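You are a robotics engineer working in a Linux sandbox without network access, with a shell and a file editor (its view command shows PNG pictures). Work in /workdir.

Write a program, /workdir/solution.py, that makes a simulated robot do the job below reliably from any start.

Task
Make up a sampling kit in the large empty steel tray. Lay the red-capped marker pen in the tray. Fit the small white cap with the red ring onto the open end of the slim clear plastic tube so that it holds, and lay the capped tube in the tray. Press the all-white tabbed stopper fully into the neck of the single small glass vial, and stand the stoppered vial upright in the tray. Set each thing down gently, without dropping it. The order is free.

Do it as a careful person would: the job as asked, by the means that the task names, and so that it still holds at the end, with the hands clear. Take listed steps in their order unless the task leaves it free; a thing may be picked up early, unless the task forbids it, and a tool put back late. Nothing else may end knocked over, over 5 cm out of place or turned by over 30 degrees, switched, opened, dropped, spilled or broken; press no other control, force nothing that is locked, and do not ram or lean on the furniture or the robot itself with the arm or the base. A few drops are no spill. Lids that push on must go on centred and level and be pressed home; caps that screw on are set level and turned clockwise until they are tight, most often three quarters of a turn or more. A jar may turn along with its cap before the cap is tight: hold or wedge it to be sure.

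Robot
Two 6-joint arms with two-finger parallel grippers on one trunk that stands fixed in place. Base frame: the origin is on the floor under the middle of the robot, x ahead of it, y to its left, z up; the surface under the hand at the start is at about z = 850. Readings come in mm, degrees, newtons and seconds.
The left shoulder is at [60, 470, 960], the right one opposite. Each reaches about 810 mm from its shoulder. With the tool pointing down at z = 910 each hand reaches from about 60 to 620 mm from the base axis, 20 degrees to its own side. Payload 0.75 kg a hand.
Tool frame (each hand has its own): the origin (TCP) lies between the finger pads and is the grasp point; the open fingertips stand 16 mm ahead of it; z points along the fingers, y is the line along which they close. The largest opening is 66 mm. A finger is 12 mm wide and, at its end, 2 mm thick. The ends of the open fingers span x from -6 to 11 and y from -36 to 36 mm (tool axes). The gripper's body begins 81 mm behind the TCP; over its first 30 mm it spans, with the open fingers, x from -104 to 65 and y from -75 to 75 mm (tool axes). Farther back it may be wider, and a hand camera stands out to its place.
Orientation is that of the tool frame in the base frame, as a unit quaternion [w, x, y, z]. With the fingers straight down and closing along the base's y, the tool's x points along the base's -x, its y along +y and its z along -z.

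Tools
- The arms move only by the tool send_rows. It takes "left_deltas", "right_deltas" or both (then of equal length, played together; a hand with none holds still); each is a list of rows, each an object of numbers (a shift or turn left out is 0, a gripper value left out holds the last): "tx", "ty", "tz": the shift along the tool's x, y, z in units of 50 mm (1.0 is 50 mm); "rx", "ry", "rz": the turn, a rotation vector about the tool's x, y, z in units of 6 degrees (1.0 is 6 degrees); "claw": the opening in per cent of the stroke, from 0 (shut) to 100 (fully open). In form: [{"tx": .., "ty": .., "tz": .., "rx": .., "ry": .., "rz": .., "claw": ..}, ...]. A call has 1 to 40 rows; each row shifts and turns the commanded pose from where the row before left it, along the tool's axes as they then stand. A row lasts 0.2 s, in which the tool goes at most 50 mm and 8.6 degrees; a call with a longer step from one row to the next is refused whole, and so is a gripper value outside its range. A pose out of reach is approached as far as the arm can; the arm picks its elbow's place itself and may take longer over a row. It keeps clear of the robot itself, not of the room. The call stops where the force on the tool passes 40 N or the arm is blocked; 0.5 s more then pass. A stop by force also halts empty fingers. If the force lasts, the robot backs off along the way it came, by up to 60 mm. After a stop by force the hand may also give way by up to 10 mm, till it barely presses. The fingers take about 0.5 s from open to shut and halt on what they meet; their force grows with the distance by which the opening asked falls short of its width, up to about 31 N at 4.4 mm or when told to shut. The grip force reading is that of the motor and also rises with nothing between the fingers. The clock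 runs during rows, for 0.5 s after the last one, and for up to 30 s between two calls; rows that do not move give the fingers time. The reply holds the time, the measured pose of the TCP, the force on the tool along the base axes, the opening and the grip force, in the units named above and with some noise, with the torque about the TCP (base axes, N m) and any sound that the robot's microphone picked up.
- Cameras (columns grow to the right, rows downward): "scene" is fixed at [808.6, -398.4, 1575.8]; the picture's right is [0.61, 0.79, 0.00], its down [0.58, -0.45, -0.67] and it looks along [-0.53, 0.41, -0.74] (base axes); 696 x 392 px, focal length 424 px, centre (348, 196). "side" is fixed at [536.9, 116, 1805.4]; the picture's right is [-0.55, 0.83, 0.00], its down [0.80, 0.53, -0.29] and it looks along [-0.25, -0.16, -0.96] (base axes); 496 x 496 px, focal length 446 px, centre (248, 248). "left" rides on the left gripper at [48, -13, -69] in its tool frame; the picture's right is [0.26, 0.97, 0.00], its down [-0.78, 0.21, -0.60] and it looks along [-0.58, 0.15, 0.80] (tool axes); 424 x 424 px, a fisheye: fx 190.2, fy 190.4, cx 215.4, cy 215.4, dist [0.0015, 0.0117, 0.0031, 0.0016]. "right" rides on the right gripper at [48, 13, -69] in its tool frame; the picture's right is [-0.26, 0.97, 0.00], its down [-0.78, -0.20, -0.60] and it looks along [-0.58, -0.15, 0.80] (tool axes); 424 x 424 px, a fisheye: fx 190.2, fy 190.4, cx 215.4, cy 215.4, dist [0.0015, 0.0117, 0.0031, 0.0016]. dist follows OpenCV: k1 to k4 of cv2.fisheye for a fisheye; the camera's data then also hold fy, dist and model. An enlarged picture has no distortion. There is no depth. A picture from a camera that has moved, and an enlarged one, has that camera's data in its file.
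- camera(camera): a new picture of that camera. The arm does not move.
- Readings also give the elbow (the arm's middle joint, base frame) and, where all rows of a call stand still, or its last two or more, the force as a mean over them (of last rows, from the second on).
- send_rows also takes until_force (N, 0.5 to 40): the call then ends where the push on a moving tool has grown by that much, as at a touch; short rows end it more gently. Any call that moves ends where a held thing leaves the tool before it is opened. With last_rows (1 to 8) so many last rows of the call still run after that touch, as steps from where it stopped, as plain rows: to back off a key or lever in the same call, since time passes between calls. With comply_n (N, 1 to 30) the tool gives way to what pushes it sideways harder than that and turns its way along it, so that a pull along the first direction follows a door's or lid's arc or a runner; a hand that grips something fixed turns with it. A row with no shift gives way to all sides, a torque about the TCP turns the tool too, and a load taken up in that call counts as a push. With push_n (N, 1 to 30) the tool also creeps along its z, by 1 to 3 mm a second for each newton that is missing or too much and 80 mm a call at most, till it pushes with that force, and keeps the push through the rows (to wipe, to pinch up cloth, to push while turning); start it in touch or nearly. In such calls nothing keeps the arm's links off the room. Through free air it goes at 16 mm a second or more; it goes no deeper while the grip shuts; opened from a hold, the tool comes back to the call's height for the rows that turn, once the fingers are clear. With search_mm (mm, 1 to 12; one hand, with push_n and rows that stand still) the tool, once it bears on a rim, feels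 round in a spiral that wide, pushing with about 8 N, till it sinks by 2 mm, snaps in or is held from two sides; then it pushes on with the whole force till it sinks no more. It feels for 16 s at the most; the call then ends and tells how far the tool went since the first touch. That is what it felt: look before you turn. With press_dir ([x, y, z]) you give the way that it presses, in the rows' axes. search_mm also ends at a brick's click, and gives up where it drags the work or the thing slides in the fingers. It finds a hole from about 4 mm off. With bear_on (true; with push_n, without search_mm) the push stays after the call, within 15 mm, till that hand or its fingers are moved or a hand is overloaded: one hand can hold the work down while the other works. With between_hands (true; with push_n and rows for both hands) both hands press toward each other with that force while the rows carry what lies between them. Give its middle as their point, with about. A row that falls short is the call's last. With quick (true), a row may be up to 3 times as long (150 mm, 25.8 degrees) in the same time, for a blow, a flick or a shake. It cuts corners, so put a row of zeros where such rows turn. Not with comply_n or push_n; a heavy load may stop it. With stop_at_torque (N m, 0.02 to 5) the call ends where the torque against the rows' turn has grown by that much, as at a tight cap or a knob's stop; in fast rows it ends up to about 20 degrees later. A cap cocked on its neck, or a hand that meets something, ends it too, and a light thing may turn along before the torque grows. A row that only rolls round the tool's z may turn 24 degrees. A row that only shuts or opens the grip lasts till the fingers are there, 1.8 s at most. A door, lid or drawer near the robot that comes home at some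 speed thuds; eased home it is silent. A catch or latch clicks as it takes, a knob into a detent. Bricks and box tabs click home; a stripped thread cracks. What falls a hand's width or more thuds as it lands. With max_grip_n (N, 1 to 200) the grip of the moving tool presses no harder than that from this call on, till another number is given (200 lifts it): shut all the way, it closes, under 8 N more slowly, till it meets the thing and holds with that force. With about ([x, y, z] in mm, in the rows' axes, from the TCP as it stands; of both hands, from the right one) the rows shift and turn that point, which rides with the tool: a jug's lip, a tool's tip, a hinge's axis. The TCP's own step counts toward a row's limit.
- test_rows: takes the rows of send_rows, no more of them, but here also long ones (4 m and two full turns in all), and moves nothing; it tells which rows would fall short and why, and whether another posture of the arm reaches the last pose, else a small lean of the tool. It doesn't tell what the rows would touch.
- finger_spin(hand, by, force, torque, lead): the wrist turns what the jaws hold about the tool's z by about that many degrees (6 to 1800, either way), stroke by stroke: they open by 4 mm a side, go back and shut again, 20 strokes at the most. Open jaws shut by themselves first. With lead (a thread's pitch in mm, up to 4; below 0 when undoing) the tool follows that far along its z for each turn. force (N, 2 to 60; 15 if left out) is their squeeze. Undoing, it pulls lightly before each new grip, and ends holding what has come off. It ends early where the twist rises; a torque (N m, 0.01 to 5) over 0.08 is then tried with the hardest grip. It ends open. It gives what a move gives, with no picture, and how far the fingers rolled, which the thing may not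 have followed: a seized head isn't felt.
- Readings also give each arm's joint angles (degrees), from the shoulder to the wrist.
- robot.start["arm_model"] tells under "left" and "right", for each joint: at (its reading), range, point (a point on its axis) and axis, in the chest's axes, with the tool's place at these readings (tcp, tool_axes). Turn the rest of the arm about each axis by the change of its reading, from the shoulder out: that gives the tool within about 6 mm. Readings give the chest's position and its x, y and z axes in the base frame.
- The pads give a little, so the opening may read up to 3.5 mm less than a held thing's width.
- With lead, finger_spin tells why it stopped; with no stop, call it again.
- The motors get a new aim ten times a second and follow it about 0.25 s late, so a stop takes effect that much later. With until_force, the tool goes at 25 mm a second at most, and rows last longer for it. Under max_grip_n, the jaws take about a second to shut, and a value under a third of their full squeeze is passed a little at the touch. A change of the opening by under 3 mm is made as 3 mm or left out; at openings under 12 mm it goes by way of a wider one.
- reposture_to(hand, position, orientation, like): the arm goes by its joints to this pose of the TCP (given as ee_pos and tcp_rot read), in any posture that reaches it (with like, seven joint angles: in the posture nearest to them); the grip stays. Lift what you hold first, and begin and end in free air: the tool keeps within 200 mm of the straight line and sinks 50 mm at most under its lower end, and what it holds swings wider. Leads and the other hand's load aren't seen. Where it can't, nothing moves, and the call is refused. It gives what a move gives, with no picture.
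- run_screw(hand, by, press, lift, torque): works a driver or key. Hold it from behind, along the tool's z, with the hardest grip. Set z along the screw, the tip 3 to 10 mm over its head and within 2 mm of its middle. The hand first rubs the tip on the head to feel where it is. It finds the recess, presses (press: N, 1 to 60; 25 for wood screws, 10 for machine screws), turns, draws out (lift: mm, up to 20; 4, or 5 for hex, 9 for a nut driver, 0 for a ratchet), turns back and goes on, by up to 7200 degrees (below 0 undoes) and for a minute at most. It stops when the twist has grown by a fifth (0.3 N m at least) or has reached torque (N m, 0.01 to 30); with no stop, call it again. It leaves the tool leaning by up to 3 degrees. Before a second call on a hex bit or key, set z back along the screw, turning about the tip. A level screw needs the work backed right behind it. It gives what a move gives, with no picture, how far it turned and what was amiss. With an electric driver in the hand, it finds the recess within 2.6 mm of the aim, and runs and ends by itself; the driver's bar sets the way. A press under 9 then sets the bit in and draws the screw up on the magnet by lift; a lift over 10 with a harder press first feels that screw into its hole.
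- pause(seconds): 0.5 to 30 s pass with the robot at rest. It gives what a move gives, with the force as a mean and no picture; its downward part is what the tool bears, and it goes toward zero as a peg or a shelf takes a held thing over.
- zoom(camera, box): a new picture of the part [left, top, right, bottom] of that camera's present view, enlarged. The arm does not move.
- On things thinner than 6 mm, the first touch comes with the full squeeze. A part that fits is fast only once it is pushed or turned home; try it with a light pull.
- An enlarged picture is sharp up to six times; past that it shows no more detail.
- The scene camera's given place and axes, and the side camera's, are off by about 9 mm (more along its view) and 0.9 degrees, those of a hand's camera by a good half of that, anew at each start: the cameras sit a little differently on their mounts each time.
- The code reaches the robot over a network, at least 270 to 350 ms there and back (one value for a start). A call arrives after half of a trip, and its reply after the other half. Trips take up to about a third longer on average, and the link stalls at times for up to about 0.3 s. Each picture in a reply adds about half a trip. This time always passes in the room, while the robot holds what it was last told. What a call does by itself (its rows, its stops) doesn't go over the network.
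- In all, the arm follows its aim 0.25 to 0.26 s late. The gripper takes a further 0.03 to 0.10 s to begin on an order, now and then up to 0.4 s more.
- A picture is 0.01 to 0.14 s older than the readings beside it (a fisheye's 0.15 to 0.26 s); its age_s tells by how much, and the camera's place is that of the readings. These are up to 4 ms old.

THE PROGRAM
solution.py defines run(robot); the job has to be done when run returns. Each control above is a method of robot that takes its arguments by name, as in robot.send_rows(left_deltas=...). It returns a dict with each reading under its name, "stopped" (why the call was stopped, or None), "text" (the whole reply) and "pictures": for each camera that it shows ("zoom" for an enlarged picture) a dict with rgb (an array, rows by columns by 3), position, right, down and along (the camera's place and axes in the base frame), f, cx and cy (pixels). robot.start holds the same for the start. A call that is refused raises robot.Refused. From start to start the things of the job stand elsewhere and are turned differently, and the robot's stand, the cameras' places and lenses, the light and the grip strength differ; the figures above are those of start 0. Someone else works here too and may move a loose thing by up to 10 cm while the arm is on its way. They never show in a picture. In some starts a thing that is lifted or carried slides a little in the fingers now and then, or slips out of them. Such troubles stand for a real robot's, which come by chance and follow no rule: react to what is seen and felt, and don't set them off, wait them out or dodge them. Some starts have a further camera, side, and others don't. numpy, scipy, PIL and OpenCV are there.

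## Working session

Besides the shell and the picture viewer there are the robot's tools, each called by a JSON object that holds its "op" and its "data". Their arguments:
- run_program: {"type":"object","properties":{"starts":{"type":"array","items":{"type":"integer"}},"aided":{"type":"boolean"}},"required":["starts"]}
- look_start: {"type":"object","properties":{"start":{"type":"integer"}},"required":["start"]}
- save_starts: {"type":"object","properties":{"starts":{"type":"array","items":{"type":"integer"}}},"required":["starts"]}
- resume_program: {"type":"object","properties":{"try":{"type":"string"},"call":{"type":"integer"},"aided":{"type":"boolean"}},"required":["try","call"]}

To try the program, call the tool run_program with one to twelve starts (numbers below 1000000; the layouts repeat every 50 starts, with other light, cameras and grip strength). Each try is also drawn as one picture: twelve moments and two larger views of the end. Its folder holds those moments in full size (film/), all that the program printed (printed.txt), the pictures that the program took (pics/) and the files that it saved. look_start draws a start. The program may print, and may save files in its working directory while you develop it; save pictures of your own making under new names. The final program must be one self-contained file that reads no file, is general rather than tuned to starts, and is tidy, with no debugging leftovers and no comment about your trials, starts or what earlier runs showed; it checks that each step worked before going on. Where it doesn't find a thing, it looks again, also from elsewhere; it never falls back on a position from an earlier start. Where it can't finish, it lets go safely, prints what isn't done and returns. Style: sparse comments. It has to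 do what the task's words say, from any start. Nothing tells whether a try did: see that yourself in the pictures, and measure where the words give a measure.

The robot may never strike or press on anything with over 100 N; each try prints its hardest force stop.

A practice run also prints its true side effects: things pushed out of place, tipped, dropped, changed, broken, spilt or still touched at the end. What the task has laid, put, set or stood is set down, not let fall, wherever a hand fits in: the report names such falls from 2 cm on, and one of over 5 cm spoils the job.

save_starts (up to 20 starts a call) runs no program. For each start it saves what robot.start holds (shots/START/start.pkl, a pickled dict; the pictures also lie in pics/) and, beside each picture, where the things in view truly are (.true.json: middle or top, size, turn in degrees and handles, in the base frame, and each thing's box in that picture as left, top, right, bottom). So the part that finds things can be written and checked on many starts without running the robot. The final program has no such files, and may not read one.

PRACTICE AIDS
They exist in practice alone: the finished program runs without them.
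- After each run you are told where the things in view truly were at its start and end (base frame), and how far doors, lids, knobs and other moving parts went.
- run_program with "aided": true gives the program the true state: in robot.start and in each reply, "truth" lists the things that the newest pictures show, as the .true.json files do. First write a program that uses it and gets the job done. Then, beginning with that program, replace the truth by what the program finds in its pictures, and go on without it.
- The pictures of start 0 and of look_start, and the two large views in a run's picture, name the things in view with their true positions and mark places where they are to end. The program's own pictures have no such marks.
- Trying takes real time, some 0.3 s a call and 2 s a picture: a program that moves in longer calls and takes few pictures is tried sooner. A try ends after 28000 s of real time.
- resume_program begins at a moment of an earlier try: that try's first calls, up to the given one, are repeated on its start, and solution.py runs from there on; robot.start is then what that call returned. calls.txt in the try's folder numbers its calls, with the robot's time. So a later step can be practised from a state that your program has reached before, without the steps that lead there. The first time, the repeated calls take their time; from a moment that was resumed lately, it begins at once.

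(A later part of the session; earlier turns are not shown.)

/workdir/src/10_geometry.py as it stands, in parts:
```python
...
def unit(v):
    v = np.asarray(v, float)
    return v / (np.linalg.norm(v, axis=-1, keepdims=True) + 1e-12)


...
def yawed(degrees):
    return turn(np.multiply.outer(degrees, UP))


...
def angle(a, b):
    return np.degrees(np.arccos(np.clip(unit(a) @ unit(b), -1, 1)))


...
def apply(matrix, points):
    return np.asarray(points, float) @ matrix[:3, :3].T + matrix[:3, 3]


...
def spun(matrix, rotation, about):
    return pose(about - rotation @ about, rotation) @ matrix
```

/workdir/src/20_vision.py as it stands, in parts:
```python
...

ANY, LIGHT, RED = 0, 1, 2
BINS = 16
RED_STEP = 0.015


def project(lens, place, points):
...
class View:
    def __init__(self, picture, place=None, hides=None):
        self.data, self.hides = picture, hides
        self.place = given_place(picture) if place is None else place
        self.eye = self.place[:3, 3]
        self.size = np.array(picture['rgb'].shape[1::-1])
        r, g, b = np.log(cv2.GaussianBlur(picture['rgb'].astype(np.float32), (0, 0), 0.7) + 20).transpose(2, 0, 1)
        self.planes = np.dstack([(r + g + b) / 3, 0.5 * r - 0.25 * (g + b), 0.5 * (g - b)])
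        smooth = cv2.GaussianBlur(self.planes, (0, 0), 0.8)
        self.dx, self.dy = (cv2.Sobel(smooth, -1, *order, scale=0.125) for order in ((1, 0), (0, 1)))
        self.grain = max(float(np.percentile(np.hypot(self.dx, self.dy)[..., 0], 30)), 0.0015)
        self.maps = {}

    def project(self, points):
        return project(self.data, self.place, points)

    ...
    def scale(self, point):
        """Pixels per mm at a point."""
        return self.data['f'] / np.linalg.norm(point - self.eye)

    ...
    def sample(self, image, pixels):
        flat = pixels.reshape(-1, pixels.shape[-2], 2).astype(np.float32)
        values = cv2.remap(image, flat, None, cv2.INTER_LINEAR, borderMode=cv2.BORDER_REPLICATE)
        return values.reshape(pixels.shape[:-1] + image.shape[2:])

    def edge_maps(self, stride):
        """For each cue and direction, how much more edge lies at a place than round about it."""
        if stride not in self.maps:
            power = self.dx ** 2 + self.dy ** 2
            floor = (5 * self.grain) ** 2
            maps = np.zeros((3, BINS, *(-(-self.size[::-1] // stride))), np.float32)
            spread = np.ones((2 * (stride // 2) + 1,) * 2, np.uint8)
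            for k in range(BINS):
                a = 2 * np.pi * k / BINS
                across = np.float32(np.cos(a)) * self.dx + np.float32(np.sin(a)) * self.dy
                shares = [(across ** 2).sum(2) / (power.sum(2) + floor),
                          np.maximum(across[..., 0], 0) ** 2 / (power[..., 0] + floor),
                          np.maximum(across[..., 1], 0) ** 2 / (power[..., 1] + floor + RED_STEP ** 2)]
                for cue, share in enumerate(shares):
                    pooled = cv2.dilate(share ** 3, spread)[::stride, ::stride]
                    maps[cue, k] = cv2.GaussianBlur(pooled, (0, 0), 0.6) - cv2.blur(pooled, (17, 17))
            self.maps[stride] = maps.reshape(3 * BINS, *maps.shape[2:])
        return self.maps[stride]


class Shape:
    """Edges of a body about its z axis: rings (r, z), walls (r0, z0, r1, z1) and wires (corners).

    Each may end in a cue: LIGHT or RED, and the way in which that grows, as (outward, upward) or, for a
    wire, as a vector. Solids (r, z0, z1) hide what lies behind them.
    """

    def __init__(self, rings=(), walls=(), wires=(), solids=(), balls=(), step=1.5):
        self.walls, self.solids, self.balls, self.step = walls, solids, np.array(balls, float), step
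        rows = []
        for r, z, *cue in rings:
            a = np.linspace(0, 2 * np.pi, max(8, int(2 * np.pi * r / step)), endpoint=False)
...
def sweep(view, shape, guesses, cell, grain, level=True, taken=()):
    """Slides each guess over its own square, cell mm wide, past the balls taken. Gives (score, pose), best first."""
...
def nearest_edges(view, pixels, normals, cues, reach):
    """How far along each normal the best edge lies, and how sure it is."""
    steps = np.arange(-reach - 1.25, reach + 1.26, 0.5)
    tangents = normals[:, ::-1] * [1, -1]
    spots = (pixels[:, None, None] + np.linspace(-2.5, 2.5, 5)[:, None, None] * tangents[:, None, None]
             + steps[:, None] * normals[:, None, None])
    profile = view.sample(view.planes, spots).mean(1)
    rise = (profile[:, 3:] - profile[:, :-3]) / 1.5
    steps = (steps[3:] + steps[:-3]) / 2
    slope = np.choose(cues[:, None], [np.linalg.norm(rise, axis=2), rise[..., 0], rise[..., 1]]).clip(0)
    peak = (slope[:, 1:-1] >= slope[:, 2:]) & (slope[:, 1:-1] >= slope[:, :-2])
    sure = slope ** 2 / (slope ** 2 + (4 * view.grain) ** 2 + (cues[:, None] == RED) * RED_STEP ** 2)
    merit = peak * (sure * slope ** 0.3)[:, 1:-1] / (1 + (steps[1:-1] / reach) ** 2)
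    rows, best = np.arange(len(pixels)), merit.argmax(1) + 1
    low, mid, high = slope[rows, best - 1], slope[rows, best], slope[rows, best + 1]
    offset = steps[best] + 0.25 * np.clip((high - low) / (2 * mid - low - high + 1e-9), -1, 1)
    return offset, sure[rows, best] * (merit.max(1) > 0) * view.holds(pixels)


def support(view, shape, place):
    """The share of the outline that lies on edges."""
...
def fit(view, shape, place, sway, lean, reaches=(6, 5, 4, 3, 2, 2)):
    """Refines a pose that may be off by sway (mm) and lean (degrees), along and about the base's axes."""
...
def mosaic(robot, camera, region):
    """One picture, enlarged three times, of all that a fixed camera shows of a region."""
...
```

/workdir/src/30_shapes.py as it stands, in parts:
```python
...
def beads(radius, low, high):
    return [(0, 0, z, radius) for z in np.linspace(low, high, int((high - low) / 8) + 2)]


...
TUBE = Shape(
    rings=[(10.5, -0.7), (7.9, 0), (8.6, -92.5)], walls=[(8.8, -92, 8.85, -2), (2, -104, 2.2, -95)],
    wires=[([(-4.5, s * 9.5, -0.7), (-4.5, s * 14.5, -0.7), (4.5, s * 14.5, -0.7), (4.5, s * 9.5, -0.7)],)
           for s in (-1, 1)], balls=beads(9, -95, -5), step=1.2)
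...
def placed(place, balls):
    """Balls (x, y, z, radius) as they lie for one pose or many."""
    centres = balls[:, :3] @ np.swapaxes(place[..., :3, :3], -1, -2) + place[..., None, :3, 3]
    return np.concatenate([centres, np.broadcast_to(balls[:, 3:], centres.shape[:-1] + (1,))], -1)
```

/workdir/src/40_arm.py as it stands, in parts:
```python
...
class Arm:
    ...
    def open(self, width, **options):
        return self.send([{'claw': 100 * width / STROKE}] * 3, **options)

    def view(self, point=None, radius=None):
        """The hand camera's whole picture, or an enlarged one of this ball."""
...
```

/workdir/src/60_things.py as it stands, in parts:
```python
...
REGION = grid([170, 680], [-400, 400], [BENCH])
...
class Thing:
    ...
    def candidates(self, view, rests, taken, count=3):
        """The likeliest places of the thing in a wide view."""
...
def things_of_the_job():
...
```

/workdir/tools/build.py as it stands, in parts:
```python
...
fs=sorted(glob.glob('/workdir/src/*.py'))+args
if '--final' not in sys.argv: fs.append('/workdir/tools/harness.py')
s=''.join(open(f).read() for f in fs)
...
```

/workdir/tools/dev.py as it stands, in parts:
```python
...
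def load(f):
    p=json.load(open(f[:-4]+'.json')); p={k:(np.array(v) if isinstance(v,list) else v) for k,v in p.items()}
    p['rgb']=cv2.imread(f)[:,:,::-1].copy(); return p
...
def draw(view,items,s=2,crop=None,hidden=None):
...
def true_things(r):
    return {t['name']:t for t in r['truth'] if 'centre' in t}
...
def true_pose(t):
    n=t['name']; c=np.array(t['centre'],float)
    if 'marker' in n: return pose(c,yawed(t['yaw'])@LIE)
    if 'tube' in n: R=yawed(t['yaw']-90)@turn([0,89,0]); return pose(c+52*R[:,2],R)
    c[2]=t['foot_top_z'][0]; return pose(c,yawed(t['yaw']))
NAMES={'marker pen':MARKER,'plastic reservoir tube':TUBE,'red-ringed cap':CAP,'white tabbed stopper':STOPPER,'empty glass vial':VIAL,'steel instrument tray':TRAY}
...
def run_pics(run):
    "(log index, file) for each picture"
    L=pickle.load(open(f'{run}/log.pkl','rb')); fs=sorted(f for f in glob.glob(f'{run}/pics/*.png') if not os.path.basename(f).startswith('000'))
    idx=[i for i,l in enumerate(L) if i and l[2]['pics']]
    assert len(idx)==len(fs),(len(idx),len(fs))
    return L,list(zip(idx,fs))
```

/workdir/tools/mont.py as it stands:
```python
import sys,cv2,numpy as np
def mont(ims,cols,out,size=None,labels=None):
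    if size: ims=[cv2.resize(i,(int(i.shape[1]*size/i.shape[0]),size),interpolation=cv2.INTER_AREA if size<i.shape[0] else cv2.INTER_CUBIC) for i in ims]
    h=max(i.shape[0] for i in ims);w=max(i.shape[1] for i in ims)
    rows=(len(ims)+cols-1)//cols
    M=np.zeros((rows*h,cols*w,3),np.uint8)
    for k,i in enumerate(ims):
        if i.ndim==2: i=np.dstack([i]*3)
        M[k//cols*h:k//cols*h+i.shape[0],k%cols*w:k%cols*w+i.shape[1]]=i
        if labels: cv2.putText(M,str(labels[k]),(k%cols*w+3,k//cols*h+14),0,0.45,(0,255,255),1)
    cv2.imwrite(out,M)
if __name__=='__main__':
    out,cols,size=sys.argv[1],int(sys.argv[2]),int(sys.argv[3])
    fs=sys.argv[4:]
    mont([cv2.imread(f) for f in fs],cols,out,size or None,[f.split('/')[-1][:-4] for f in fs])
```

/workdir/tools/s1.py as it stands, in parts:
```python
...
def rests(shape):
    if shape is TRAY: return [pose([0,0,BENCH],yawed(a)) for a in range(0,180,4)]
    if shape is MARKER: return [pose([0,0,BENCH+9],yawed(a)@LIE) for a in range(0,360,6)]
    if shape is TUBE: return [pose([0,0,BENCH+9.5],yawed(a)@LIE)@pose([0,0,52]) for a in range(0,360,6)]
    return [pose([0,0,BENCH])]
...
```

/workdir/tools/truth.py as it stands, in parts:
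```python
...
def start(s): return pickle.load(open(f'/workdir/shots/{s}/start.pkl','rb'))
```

```bash
cd /workdir; for s in 0 1 2 3; do echo == $s; grep -v '^ \|Traceback' runs/012_start$s/diag.txt; done; ls runs/012_start0
```

```text
== 0
#45 t176 cal True 14 [1.3 0.9 1.5 0.7 1.6 1.  0.5 1.4 0.7 1.7 1.2 1.9 1.  1.3] [-26.91 -14.23  -2.26]
#45 t176 survey tray [ -4.1 -10.6  -0. ] tilt 0.0/0
#45 t176 survey marker [-18.2   7.    0. ] tilt 90.0/0
#45 t176 survey cap [-22.3   2.7  -0. ] tilt 0.0/0
#45 t176 survey vial [-101.8    0.4    0.4] tilt 0.0/0
#45 t176 survey stopper [60.  -4.8 -0. ] tilt 0.0/0
#45 t176 survey tube [ 179.1 -241.2    0.6] tilt 89.0/89
#47 t185 look l marker (24,) 0.78 moved [ 18.7 -14.7  -2.7] err [ 0.5 -7.7 -2.7] tilt 89.9/0
#51 t197 look r cap (24,) 0.64 moved [19.6 -9.4  0.3] err [-2.7 -6.7  0.3] tilt 0.1/0
#53 t202 look r vial (24,) 0.30 moved [-7.5 -4.3  0.9] err [-109.3   -3.9    1.3] tilt 0.2/0
#55 t205 look r stopper (24,) 0.32 moved [ 22.3 -10.5   3.2] err [ 82.4 -15.2   3.2] tilt 0.0/0
#57 t209 look r tube (24,) 0.30 moved [33.2 -3.5  3.6] err [ 213.  -245.1    4.2] tilt 88.9/89
#59 t217 CHECKPOINT a
#63 t227 look l marker (10,) 0.73 moved [0.1 0.  1.6] err [ 0.6 -7.7 -1. ] tilt 89.8/0
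#65 t230 look l marker (5,) 0.73 moved [-0.2  0.   0.1] err [ 0.4 -7.7 -0.9] tilt 89.7/0
#70 t238 held l marker w15.7 0.79 moved [ 0.1  0.1 -0.1] [-0.  -0.9  0.4] err [ 0.4 -8.  -0.6] tilt 89.2/1
#73 t248 held l marker w15.7 0.81 moved [-0. -0. -0.] [-0.2  0.   0.1] err [-0.1 -7.5 -1.3] tilt 90.2/2
#81 t263 look l marker (10,) 0.59 moved [-0.2 -0.8  4.4] err [ 0.2 -8.5 -2.8] tilt 89.0/12
#86 t274 look l marker (10,) 0.50 moved [-0.1 -4.5  2.1] err [  0.1 -12.9  -0.7] tilt 89.0/12
<run_path>.Trouble: the marker is not where it was

#86 t274 end; cpu 32
== 1
#46 t178 cal True 14 [1.  0.3 0.9 0.7 0.4 0.5 0.9 0.4 1.3 1.2 0.8 1.8 1.2 1.2] [  0.23 -10.29  -0.41]
#46 t178 survey tray [-1.2 -3.3 -0. ] tilt 0.0/0
#46 t178 survey marker [ 3.1 -2.2  0. ] tilt 90.0/0
#46 t178 survey cap [-2.1  1.5  0. ] tilt 0.0/0
#46 t178 survey vial [-3.5 -0.5  0.4] tilt 0.0/0
#46 t178 survey stopper [-3.8  0.6 -0. ] tilt 0.0/0
#46 t178 survey tube [ 274.7 -422.7    0.6] tilt 89.0/89
#48 t187 look l marker (24,) 0.75 moved [ 0.6 -3.4 -4.2] err [ 3.7 -5.6 -4.2] tilt 90.1/0
#52 t200 look r cap (24,) 0.69 moved [ 1.6 -4.   1. ] err [-0.6 -2.5  1. ] tilt 0.2/0
#54 t204 look r vial (24,) 0.87 moved [ 3.9 -2.3 -2.2] err [ 0.4 -2.8 -1.8] tilt 0.4/0
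#56 t207 look r stopper (24,) 0.72 moved [ 4.  -2.3 -1.5] err [ 0.2 -1.7 -1.5] tilt 0.0/0
#58 t215 look r tube (24,) 0.29 moved [-30.8  -7.    4.3] err [ 245.2 -429.4    4.9] tilt 88.9/89
#60 t224 CHECKPOINT a
<run_path>.Trouble: no way to move the marker

#60 t224 end; cpu 27
== 2
#47 t191 cal True 14 [1.  0.6 1.5 1.  0.7 1.2 1.5 1.  1.5 0.9 1.  0.8 1.  1.1] [-8.72  6.76  2.87]
#47 t191 survey tray [ 4.7  0.1 -0. ] tilt 0.0/0
#47 t191 survey marker [20.  -5.3 -0. ] tilt 90.0/0
#47 t191 survey cap [17.9 -0.7 -0. ] tilt 0.0/0
#47 t191 survey vial [10.6 -1.   0.4] tilt 0.0/0
#47 t191 survey stopper [17.3  0.  -0. ] tilt 0.0/0
#47 t191 survey tube [248.  203.9   0.6] tilt 89.0/89
#49 t202 look l marker (24,) 0.77 moved [-16.6   3.3  -2.8] err [ 3.4 -2.1 -2.8] tilt 90.0/0
#53 t216 look r cap (24,) 0.73 moved [-11.3   2.   -0.7] err [ 6.6  1.3 -0.7] tilt 0.3/0
#55 t220 look r vial (24,) 0.83 moved [-2.5  3.3 -2.4] err [ 8.1  2.3 -2. ] tilt 0.4/0
#57 t225 look r stopper (24,) 0.68 moved [-10.5   1.6  -1.6] err [ 6.8  1.6 -1.6] tilt 0.0/0
#61 t238 look l tube (24,) 0.11 moved [33.8 -6.9  3.8] err [282.7 196.3   4.4] tilt 89.1/89
#63 t247 CHECKPOINT a
#67 t259 look l marker (10,) 0.08 moved [-19.8   4.2   3.1] err [ 44.6 -42.9   0.2] tilt 90.0/144
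<run_path>.Trouble: the marker is not where it was

#67 t259 end; cpu 27
== 3
#51 t180 cal True 14 [0.5 0.9 1.3 1.2 0.7 0.8 1.  0.7 0.6 1.  0.8 0.5 0.9 0.7] [-23.26  -7.36  -4.52]
#51 t180 survey tray [ 2.  -5.8 -0. ] tilt 0.0/0
#51 t180 survey marker [ -1.6 -11.2  -0. ] tilt 90.0/0
#51 t180 survey cap [ 0.6 -9.4 -0. ] tilt 0.0/0
#51 t180 survey vial [ -4.8 -11.3   0.4] tilt 0.0/0
#51 t180 survey stopper [-2.4 -8.4 -0. ] tilt 0.0/0
#51 t180 survey tube [-220.   221.7    0.6] tilt 89.0/89
#53 t190 look l marker (24,) 0.75 moved [ 7.7  8.1 -1.7] err [ 6.1 -3.2 -1.7] tilt 89.9/0
#57 t202 look r cap (24,) 0.78 moved [ 2.2  8.1 -1.4] err [ 2.8 -1.3 -1.4] tilt 0.2/0
#59 t207 look r vial (24,) 0.87 moved [ 6.9  6.9 -2.4] err [ 2.2 -4.3 -2. ] tilt 0.5/0
#61 t212 look r stopper (24,) 0.78 moved [ 3.8  7.7 -2.4] err [ 1.4 -0.7 -2.4] tilt 0.0/0
#65 t224 look l tube (24,) 0.31 moved [ 1.  21.  -4.3] err [-219.   242.7   -3.8] tilt 88.9/89
#67 t233 CHECKPOINT a
#71 t244 look l marker (10,) 0.74 moved [ 0.3 -0.3 -0.5] err [ 6.4 -3.4 -2.2] tilt 89.8/0
#73 t246 look l marker (5,) 0.71 moved [-0.1  0.2  0.4] err [ 6.3 -3.3 -1.8] tilt 89.7/0
#77 t253 held l marker w15.8 0.79 moved [ 0.1  0.1 -0.3] [-0.  -0.8  0.4] err [ 6.4 -3.5 -1.6] tilt 89.2/1
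#80 t263 held l marker w15.8 0.75 moved [-0.1  0.  -0.2] [-0.   0.2  0.1] err [ 5.8 -2.6 -1.8] tilt 90.1/1
#86 t274 look l marker (10,) 0.65 moved [ 0.6 -1.1 -0.5] err [ 6.8 -4.2 -3.1] tilt 89.3/9
#91 t285 look l marker (10,) 0.56 moved [ 0.4 -5.8  0.4] err [ 7.2 -9.9 -2.8] tilt 89.1/9
#93 t288 look l marker (5,) 0.45 moved [-0.4  2.2  2.1] err [ 6.8 -7.7 -0.7] tilt 89.1/9
<run_path>.Trouble: the marker is not where it was

#93 t288 end; cpu 31
calls.txt
diag.txt
extra.pkl
film
film.png
log.pkl
pics
printed.txt
solution.py
state_a.pkl
```

```bash
cd /workdir && cat >> tools/dev.py <<'E'
class Replay:
    "serves the scene tiles of a run"
    def __init__(s,run,first=0):
        L,P=run_pics(run); s.L=L
        s.tiles=[f for i,f in P if i>=first and L[i][0]=='zoom' and L[i][1]['camera']=='scene']
        s.start={'pictures':{'scene':load(f'{run}/pics/000_scene.png')}}; s.k=0
    def zoom(s,**k):
        s.k+=1; return {'pictures':{'zoom':load(s.tiles[s.k-1])}}
SHORT=dict(zip(NAMES,('marker','tube','cap','stopper','vial','tray')))
E
cat > tools/s2.py <<'E'
from dev import *
ims=[]
for run in sys.argv[1:]:
    r=Replay(run); p=mosaic(r,'scene',REGION); print(r.k,p['rgb'].shape)
    ims.append(p['rgb'][:,:,::-1].clip(0,255).astype(np.uint8))
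mont(ims,2,'v/a.png',620)
E
python3 tools/s2.py runs/012_start{0,1,2,3}
```

```text
6 (849, 1320, 3)
6 (726, 1440, 3)
6 (687, 1500, 3)
9 (756, 1602, 3)
```

View /workdir/v/a.png

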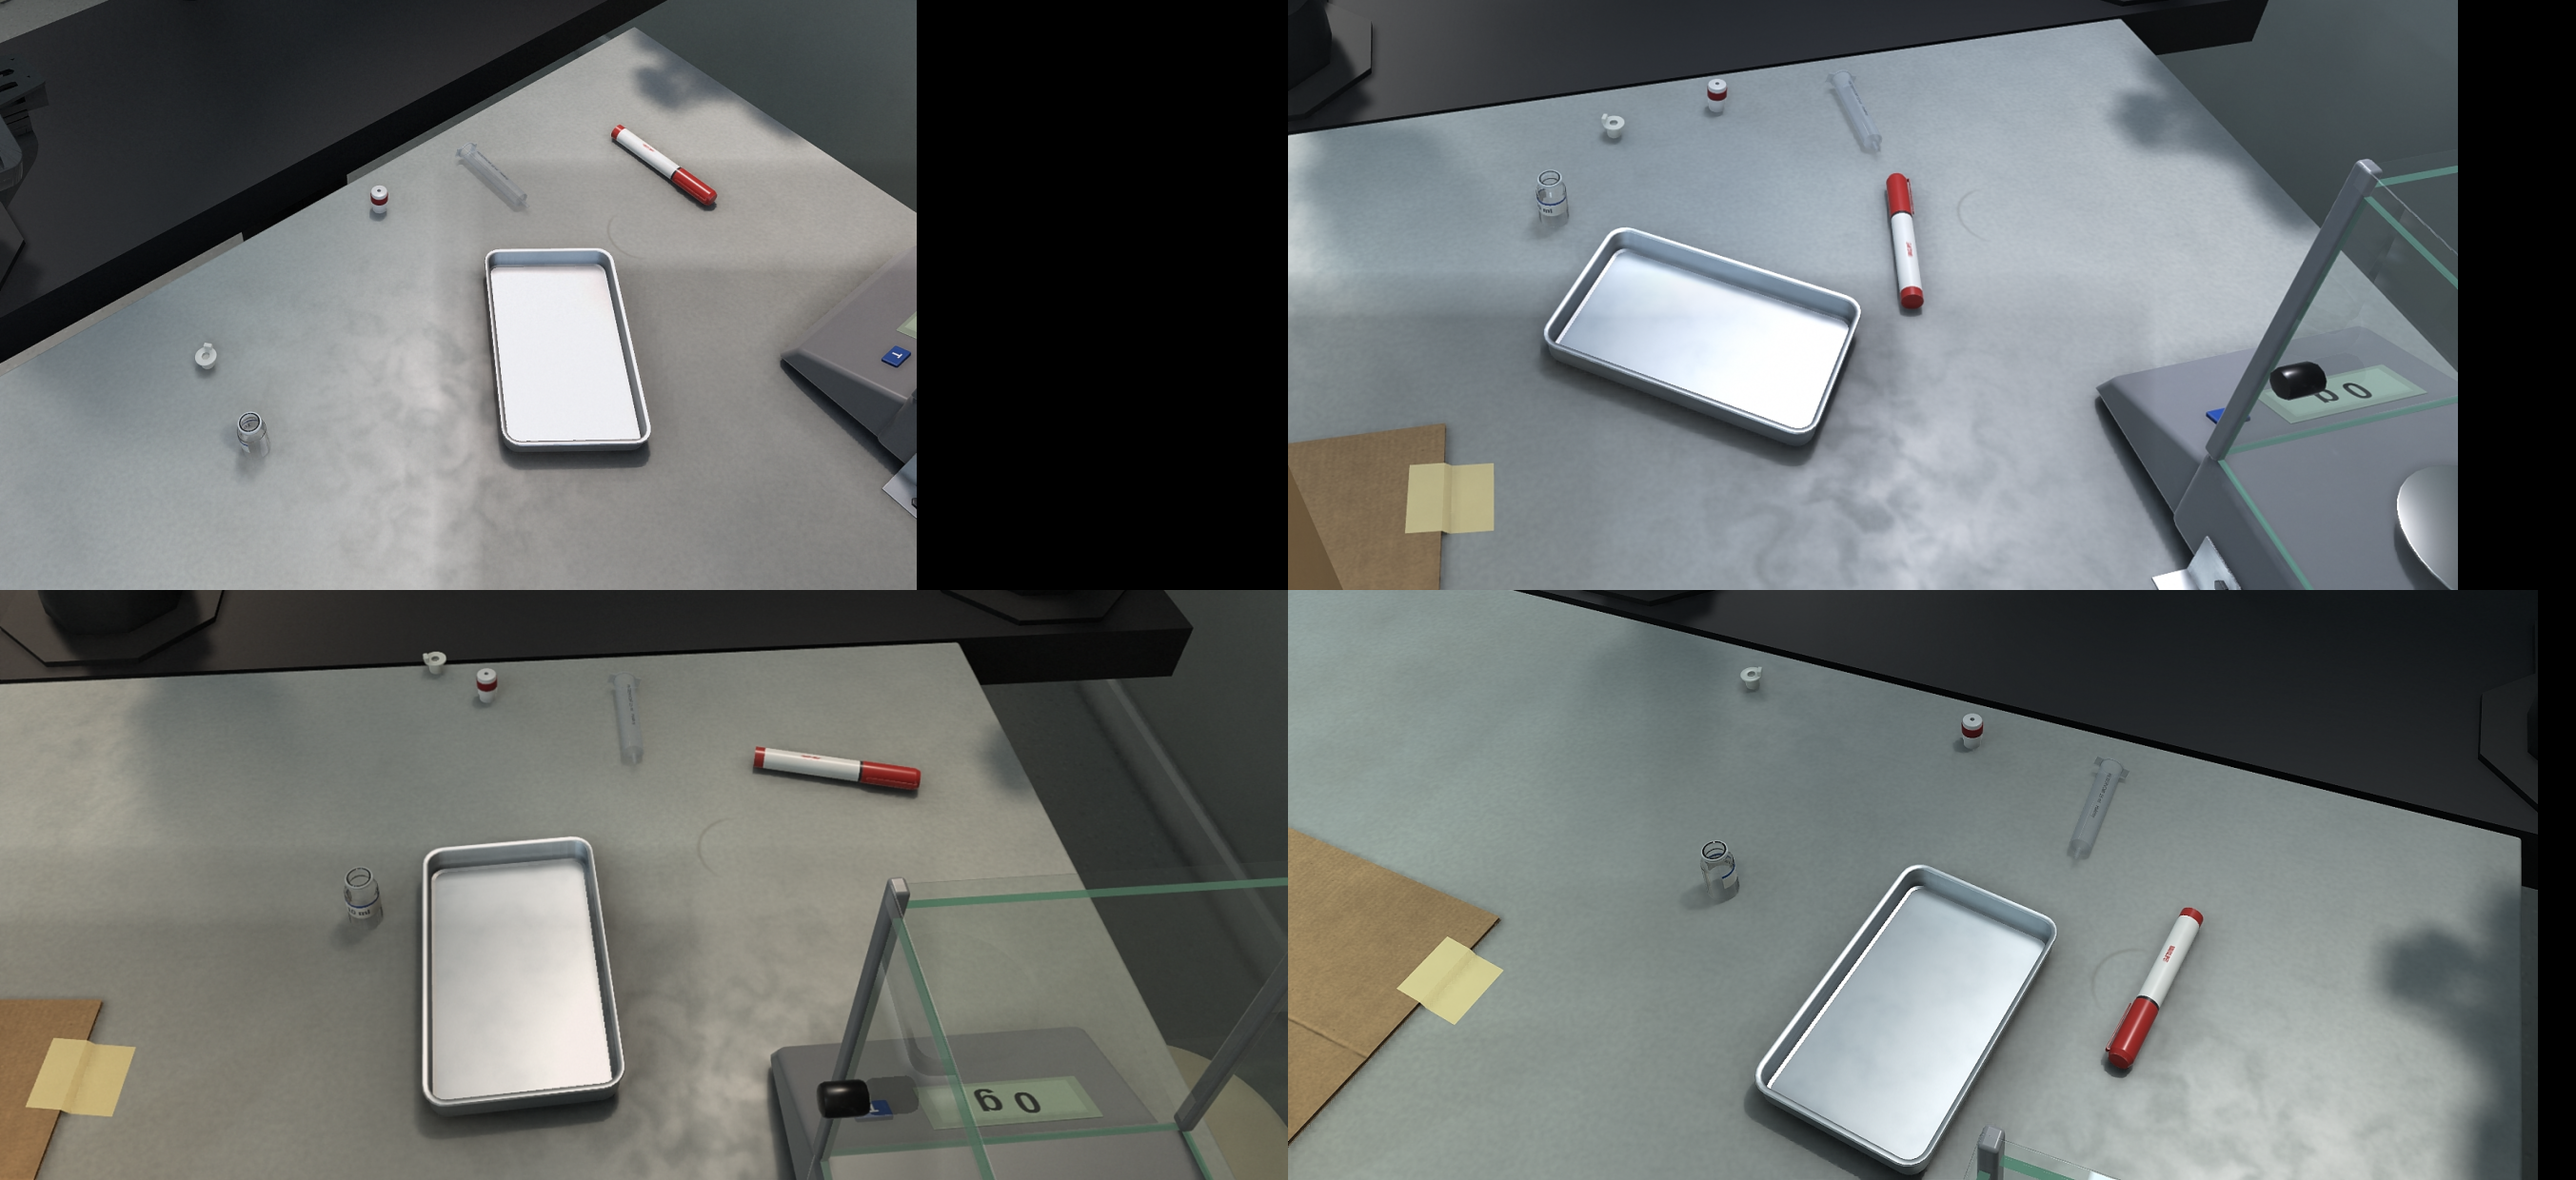

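```bash
cd /workdir && cat > tools/s3.py <<'E'
from dev import *
def overview(run):
    r=Replay(run); T={SHORT[n]:true_pose(t) for n,t in true_things(r.L[0][2]).items() if n in SHORT}
    if '011' in run:
        import itertools
        lens=r.start['pictures']['scene']; ts=[load(f) for f in r.tiles]; cx=max(t['cx'] for t in ts); cy=max(t['cy'] for t in ts)
        W=int(max(cx-t['cx'] for t in ts))+696; H=int(max(cy-t['cy'] for t in ts))+392; tot=np.zeros((H,W,4),np.float32)
        fade=np.outer(*(np.minimum(np.arange(1,n+1),np.arange(n,0,-1)).clip(0,30) for n in (392,696)))
        for t in ts:
            g=3*lens['f']/t['f']; tot+=cv2.warpAffine(np.dstack([t['rgb']*fade[...,None],fade]).astype(np.float32),np.array([[g,0,cx-g*t['cx']],[0,g,cy-g*t['cy']]]),(W,H))
        return View({**lens,'rgb':tot[...,:3]/(tot[...,3:]+1e-6),'f':3*lens['f'],'cx':cx,'cy':cy}),T
    return View(mosaic(r,'scene',REGION)),T
if __name__=='__main__':
  for run in sys.argv[1:]:
    v,T=overview(run); t=things_of_the_job()[5]; tp=T['tube']; m=apply(tp,TUBE.middle)
    G=[spun(tp,yawed(a),m) for a in range(-6,7,2)]
    p=sweep(v,TUBE,G,50,1)[0][1]; p=fit(v,TUBE,p,[5,5,.01],[.01,.01,4],(3,2,2))
    ax=apply(p,[[0,0,-15],[0,0,-80]]); px=v.project(ax); n=unit(px[1]-px[0])[::-1]*[1,-1]*v.scale(m)
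    S=np.linspace(px[0],px[1],60)[:,None]+np.array([-16,-13,-11,-7,-5,-3,-1,1,3,5,7,11,13,16])[:,None]*n
    pr=v.sample(v.planes,S).mean(0); pr-=pr[[0,-1]].mean(0)
    print(run,round(v.grain,4),round(support(v,TUBE,p),2),(apply(p,TUBE.middle)-m).round()); print((pr.T*1000).round().astype(int))
E
python3 tools/s3.py runs/012_start{0,1,2,3} runs/011_start{4,7,16,21}
```

```text
runs/012_start0 0.003 0.58 [ 7. 19. -0.]
[[ -27 -169 -167 -156 -104  -93  -98  -51   15    2 -125   16   20   27]
 [  -3   -5   -4  -23  -18  -16  -14  -11  -11  -13  -17    3    4    3]
 [  -3   -5   -3  -19  -16  -14  -13  -11  -10  -12  -17    3    3    3]]
runs/012_start1 0.0022 0.59 [ 1. 12. -0.]
[[  -7 -133 -166 -102  -34  -19  -20  -31   -4   10  -61    2    5    7]
 [  -1   -2   -1  -17  -17  -16  -14  -15  -15  -13  -16    2    2    1]
 [  -1    0    1  -15  -17  -17  -15  -16  -16  -14  -17    0    1    1]]
runs/012_start2 0.0029 0.39 [-14. -13.   0.]
[[ 18  15   7 -56 -44   6  28  33  29  20 -43   7 -26 -18]
 [ -2  -2  -3  -7 -14 -16 -13 -11  -9  -9  -9  -8  -3   2]
 [ -1   0  -1  -6 -13 -17 -14 -12 -11 -10 -10 -11  -4   1]]
runs/012_start3 0.0026 0.52 [24. -4. -0.]
[[  -8  -11  -28  -81  -54  -32  -29 -127  -38  -54 -105  -30   -3    8]
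 [  -2   -2   -3  -21  -16  -12  -10  -11  -10  -13  -16    3    3    2]
 [  -1   -1   -2  -21  -17  -14  -13  -13  -14  -16  -18    1    1    1]]
runs/011_start4 0.0023 0.57 [-16.   3.   0.]
[[ -20  -23  -17 -110  -81  -85  -74  -45 -143 -177 -209   -9    7   20]
 [  -3  -10  -18  -12  -14  -14  -13  -11  -17  -12   -2    3    3    3]
 [  -1   -8  -17  -13  -14  -14  -13  -13  -17  -10   -1    2    2    1]]
runs/011_start7 0.0029 0.49 [  9. -13.  -0.]
[[  -8  -31 -130  -82  -13   13   16   -2 -101  -31  -56  -13    1    8]
 [  -2   -3   -4  -22  -20  -16  -16  -16  -18  -17  -15    2    2    2]
 [  -1   -2   -3  -22  -20  -17  -16  -18  -20  -21  -19    1    0    1]]
runs/011_start16 0.003 0.41 [ 17. -10.  -0.]
[[ -16  -14  -38 -192 -159 -101  -85  -75  -72  -55   32  -10  -15   16]
 [  -2   -1   -4   -4   -4  -14  -16  -14  -12  -13   -9  -14  -10    2]
 [   0   -1   -2   -3   -3  -16  -19  -17  -16  -15  -13  -18  -14    0]]
runs/011_start21 0.0028 0.57 [ 3. -5. -0.]
[[  -8   -4   -5  -41  -47  -55 -128  -51  -22  -40 -103 -145  -17    8]
 [  -3   -3   -3  -19  -16  -14  -11  -10   -9  -11  -14    2    4    3]
 [  -2   -2   -2  -21  -20  -17  -15  -14  -14  -15  -18    0    2    2]]
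```

```bash
cd /workdir && cat > tools/s4.py <<'E'
from s3 import *
def blue(rgb):
    r,g,b=np.log(cv2.GaussianBlur(rgb.astype(np.float32),(0,0),1.0)+20).transpose(2,0,1); p=.5*(b-r)
    s=cv2.GaussianBlur(p,(0,0),.8); gr=np.hypot(cv2.Sobel(s,-1,1,0,scale=.125),cv2.Sobel(s,-1,0,1,scale=.125)); print(np.percentile(gr,30).round(5),end=' ')
    return np.clip(128+(p-cv2.GaussianBlur(p,(0,0),60))*2500,0,255).astype(np.uint8)
ims=[blue(overview(r)[0].data['rgb'])[:680,200:1300] for r in ('runs/012_start0','runs/012_start2')]
mont(ims,2,'v/a.png',400)
fs=['runs/005_start0/pics/202_zoom.png','runs/005_start0/pics/208_zoom.png','runs/005_start0/pics/214_zoom.png']+sorted(glob.glob('runs/005_start11/pics/*zoom.png'))[-3:]
mont([blue(load(f)['rgb']) for f in fs],6,'v/b.png',215)
a,b=cv2.imread('v/a.png'),cv2.imread('v/b.png'); w=min(a.shape[1],b.shape[1]); cv2.imwrite('v/a.png',np.vstack([a[:,:w],b[:,:w]]))
E
python3 tools/s4.py
```

```text
0.00047 0.00045 0.00068 0.00067 0.00068 0.00082 0.00091 0.00094 
```

View /workdir/v/a.png

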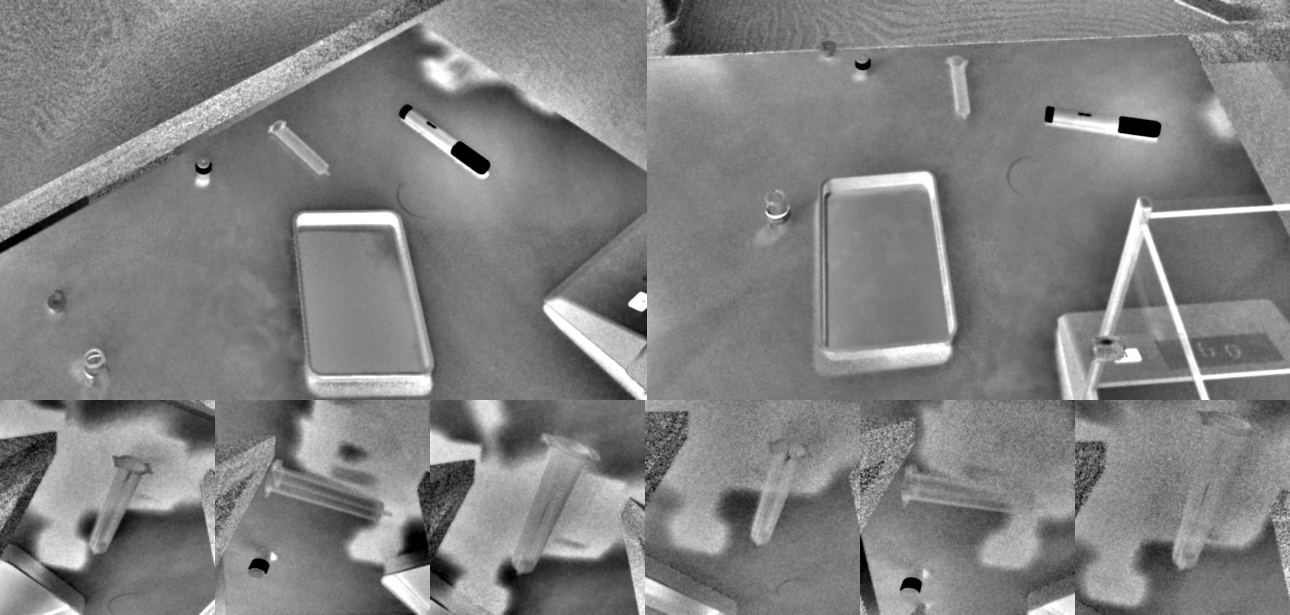

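```bash
cd /workdir && cat > tools/s4.py <<'E'
from s3 import *
def blue(rgb,k,m):
    r,g,b=np.log(cv2.GaussianBlur(rgb.astype(np.float32),(0,0),1.0)+20).transpose(2,0,1); p=.5*(b-r)+k*(r+g+b)/3+m*((r+b)/2-g)
    return np.clip(128+(p-np.median(p))*2000,0,255).astype(np.uint8)
fs=['runs/005_start0/pics/208_zoom.png','runs/005_start0/pics/214_zoom.png']+sorted(glob.glob('runs/005_start11/pics/*zoom.png'))[-3:]
I=[load(f)['rgb'] for f in fs]+[overview('runs/012_start0')[0].data['rgb'][130:380,560:810],overview('runs/012_start2')[0].data['rgb'][30:280,600:850]]
mont([blue(i,k,m) for k,m in((.07,0),(.13,0),(.1,.5),(.05,1.5)) for i in I],7,'v/a.png',200)
E
python3 tools/s4.py
```

```text
(no output)
```

View /workdir/v/a.png

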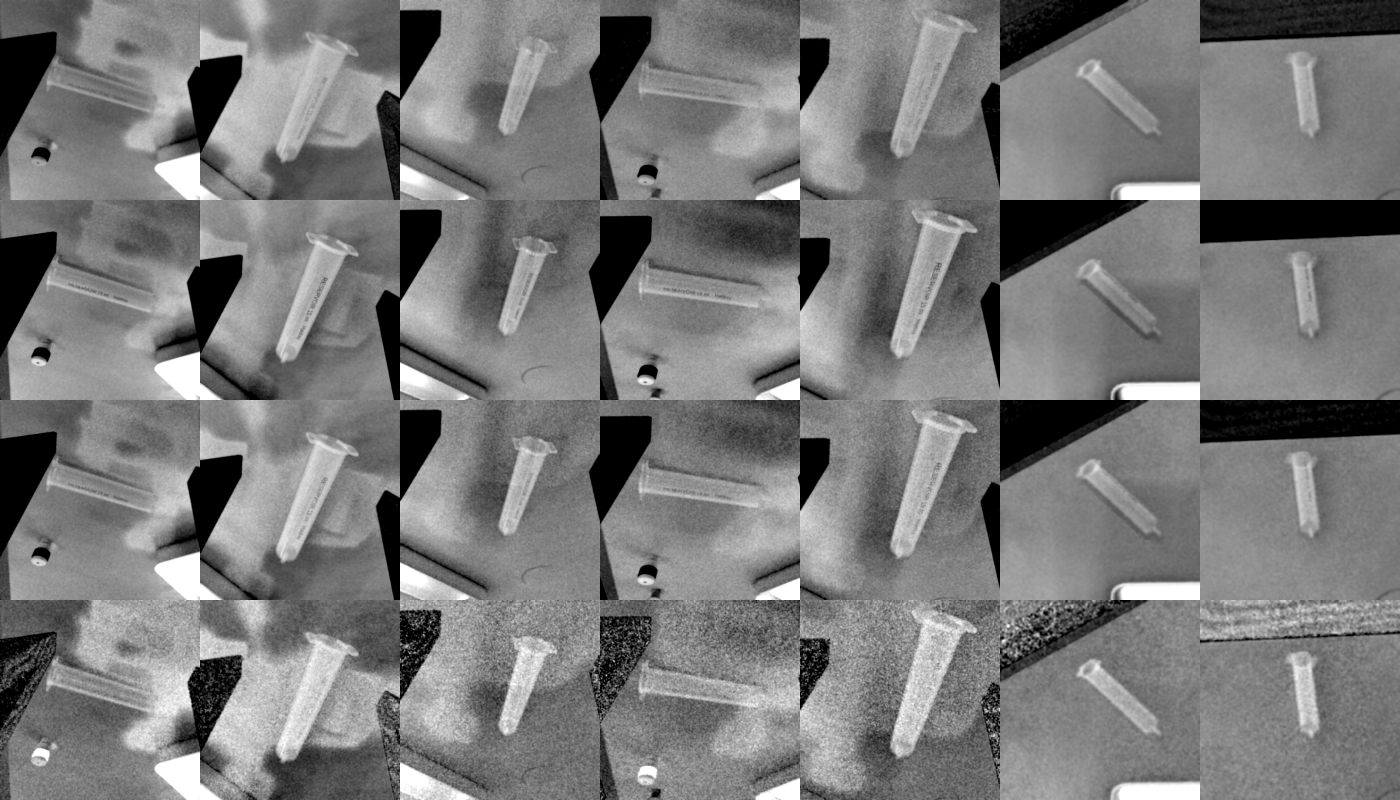

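```bash
cd /workdir && cat > tools/sub.py <<'E'
def sub(f,a,b):
    import glob
    f=glob.glob(f'/workdir/src/{f}*')[0] if '/' not in f else f
    s=open(f).read(); assert s.count(a)==1,(f,s.count(a),a); open(f,'w').write(s.replace(a,b))
E
python3 - <<'E'
import sys; sys.path.insert(0,'/workdir/tools'); from sub import sub
sub('20','''ANY, LIGHT, RED = 0, 1, 2
BINS = 16
RED_STEP = 0.015
''','''ANY, LIGHT, RED, MILKY = range(4)
BINS = 16
# From the logarithms of red, green and blue to lightness, redness and the bluish haze of clear plastic.
CUES = np.float32([[1 / 3, 1 / 3, 1 / 3], [0.5, -0.25, -0.25], [-0.3, -0.25, 0.69]])
''')
sub('20','''        r, g, b = np.log(cv2.GaussianBlur(picture['rgb'].astype(np.float32), (0, 0), 0.7) + 20).transpose(2, 0, 1)
        self.planes = np.dstack([(r + g + b) / 3, 0.5 * r - 0.25 * (g + b), 0.5 * (g - b)])
''','''        self.planes = np.log(cv2.GaussianBlur(picture['rgb'].astype(np.float32), (0, 0), 0.7) + 20) @ CUES.T
''')
sub('20','''        self.grain = max(float(np.percentile(np.hypot(self.dx, self.dy)[..., 0], 30)), 0.0015)
''','''        light, _, milky = np.percentile(np.hypot(self.dx, self.dy), 30, axis=(0, 1))
        self.grain = np.float32([light, light, np.hypot(light, 0.0035), 0.7 * milky]).clip([0.0015] * 3 + [0.0004])
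''')
sub('20','''            maps = np.zeros((3, BINS,''','''            maps = np.zeros((4, BINS,''')
sub('20','''                shares = [(across ** 2).sum(2) / (power.sum(2) + floor),
                          np.maximum(across[..., 0], 0) ** 2 / (power[..., 0] + floor),
                          np.maximum(across[..., 1], 0) ** 2 / (power[..., 1] + floor + RED_STEP ** 2)]
''','''                shares = [(across ** 2).sum(2) / (power.sum(2) + floor[ANY]),
                          *(across.clip(0) ** 2 / (power + floor[1:])).transpose(2, 0, 1)]
''')
sub('20','maps.reshape(3 * BINS,','maps.reshape(4 * BINS,')
sub('20','[np.linalg.norm(rise, axis=2), rise[..., 0], rise[..., 1]]).clip(0)','[np.linalg.norm(rise, axis=2), *rise.transpose(2, 0, 1)]).clip(0)')
sub('20','(4 * view.grain) ** 2 + (cues[:, None] == RED) * RED_STEP ** 2)','(4 * view.grain[cues, None]) ** 2)')
sub('20','Each may end in a cue: LIGHT or RED, and','Each may end in a cue: LIGHT, RED or MILKY, and')
s=open('/workdir/src/30_shapes.py').read(); i=s.index('TUBE = '); j=s.index('CAP = ')
s=s[:i]+'''WINGS = [([(x, s * 9.5, -0.7), (x, s * 14.5, -0.7)], MILKY, (-x / 4.5, 0, 0)) for s in (-1, 1) for x in (-4.5, 4.5)] \\
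    + [([(-4.5, s * 14.5, -0.7), (4.5, s * 14.5, -0.7)], MILKY, (0, -s, 0)) for s in (-1, 1)]
TUBE = Shape(
    rings=[(10.5, -0.7, MILKY, -1, 0), (7.9, 0, MILKY, 1, 0), (8.6, -92.5, MILKY, -1, 0)],
    walls=[(8.8, -92, 8.85, -2, MILKY, -1), (2, -104, 2.2, -95, MILKY, -1)], wires=WINGS,
    balls=beads(9, -95, -5), step=1.5)
'''+s[j:]
open('/workdir/src/30_shapes.py','w').write(s)
E
cat > tools/s5.py <<'E'
from s3 import *
which=sys.argv[1].split(',')
for run in sys.argv[2:]:
    v,T=overview(run); things=things_of_the_job(); o=[]; t0=time.time()
    for t in things:
        m=apply(T[t.name],t.shape.middle)
        taken=np.vstack([[0,0,0,0]]+[placed(x.place,x.shape.balls) for x in things if x.place is not None])
        if t.name in which or which==['all']:
            C=t.candidates(v,t.rests[:1],taken,4)
            ok=[np.linalg.norm(apply(p,t.shape.middle)-m)<35 and (t.name=='tray' or angle(p[:3,2],T[t.name][:3,2])<15) for p in C]
            o.append(t.name+' '+' '.join('%.2f%s'%(support(v,t.shape,p),'*' if k else '') for p,k in zip(C,ok)))
            if any(ok): t.place=C[ok.index(True)]
        if t.place is None:
            t.place=sweep(v,t.shape,[spun(T[t.name],yawed(a),m) for a in range(-6,7,2)],50,1)[0][1]
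    print(run[5:],' | '.join(o),round(time.time()-t0))
E
python3 tools/s5.py all runs/012_start{0,1,2,3} runs/011_start{4,7,16,21}
```

```text
012_start0 tray 0.26* 0.17 0.17* 0.17 | marker 0.80* 0.58 0.46 0.26 | cap 0.80* 0.34 0.42 0.20* | vial 0.29 0.27 0.28 0.25 | stopper 0.86* 0.45 0.41 0.41 | tube 0.49* 0.38 0.32 0.33 10
012_start1 tray 0.38* 0.36 0.18* 0.28 | marker 0.70* 0.55 0.30 0.33 | cap 0.75* 0.42 0.26 0.26 | vial 0.78* 0.28 0.35 0.24 | stopper 0.79* 0.22 0.44 0.38 | tube 0.44* 0.22 0.23 0.38* 8
012_start2 tray 0.22* 0.33 0.19 0.22 | marker 0.69* 0.58 0.29 0.32 | cap 0.72* 0.46 0.24 0.39* | vial 0.71* 0.31 0.16 0.34 | stopper 0.77* 0.44 0.35 0.34 | tube 0.52* 0.23 0.32 0.34 8
012_start3 tray 0.21* 0.45* 0.42 0.13 | marker 0.58* 0.47 0.39 0.34 | cap 0.78* 0.46 0.36 0.31 | vial 0.75* 0.32 0.24 0.33 | stopper 0.73* 0.38 0.44 0.28 | tube 0.46 0.40* 0.36 0.23 7
011_start4 tray 0.46* 0.28* 0.22 0.12* | marker 0.84* 0.56 0.35 0.29 | cap 0.80* 0.33 0.31 0.44 | vial 0.71* 0.31 0.57* 0.38 | stopper 0.81* 0.47 0.34 0.49 | tube 0.55* 0.24 0.28 0.30 6
011_start7 tray 0.19* 0.35 0.22 0.18 | marker 0.68* 0.31 0.27 0.23 | cap 0.68* 0.43 0.30 0.24 | vial 0.73* 0.28 0.34 0.24 | stopper 0.70* 0.33 0.41 0.25 | tube 0.36* 0.25 0.09 0.20 7
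011_start16 tray 0.44* 0.33 0.37 0.26 | marker 0.75* 0.60 0.25 0.22 | cap 0.75* 0.46 0.33 0.31 | vial 0.69* 0.30 0.26 0.20 | stopper 0.71* 0.42 0.41 0.36 | tube 0.54* 0.30 0.32 0.32 8
011_start21 tray 0.51* 0.23 0.16 0.17 | marker 0.63* 0.49 0.31 0.42* | cap 0.77* 0.40 0.30 0.27 | vial 0.78* 0.27 0.23 0.21 | stopper 0.80* 0.35 0.38 0.25 | tube 0.34 0.40* 0.27 0.39 6
```

```bash
cd /workdir && cat > tools/s6.py <<'E'
from s3 import *
ims=[]
for run,name in (('012_start0','vial'),('012_start3','tube'),('011_start21','tube')):
    v,T=overview('runs/'+run); things=things_of_the_job()
    for t in things:
        m=apply(T[t.name],t.shape.middle)
        taken=np.vstack([[0,0,0,0]]+[placed(x.place,x.shape.balls) for x in things if x.place is not None])
        r=sweep(v,t.shape,[spun(T[t.name],yawed(a),m) for a in range(-6,7,2)],50,1 if t.shape.radius<40 else 2.2); t.place=r[0][1]
        if t.name==name:
            C=t.candidates(v,t.rests[:1],taken,1); print(r[0][0],sweep(v,t.shape,C,10,1 if t.shape.radius<40 else 2.2)[0][0])
            v.data['rgb']=v.data['rgb'].astype(np.uint8)
            ims+=[draw(v,[(t.shape,t.place)],4,.8),draw(v,[(t.shape,C[0])],4,.8)]; break
mont(ims,6,'v/a.png',260)
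E
python3 tools/s6.py
```

```text
0.4813723564147949 0.22851726412773132
0.19505862891674042 0.2579768896102905
0.2061256319284439 0.2071971744298935
```

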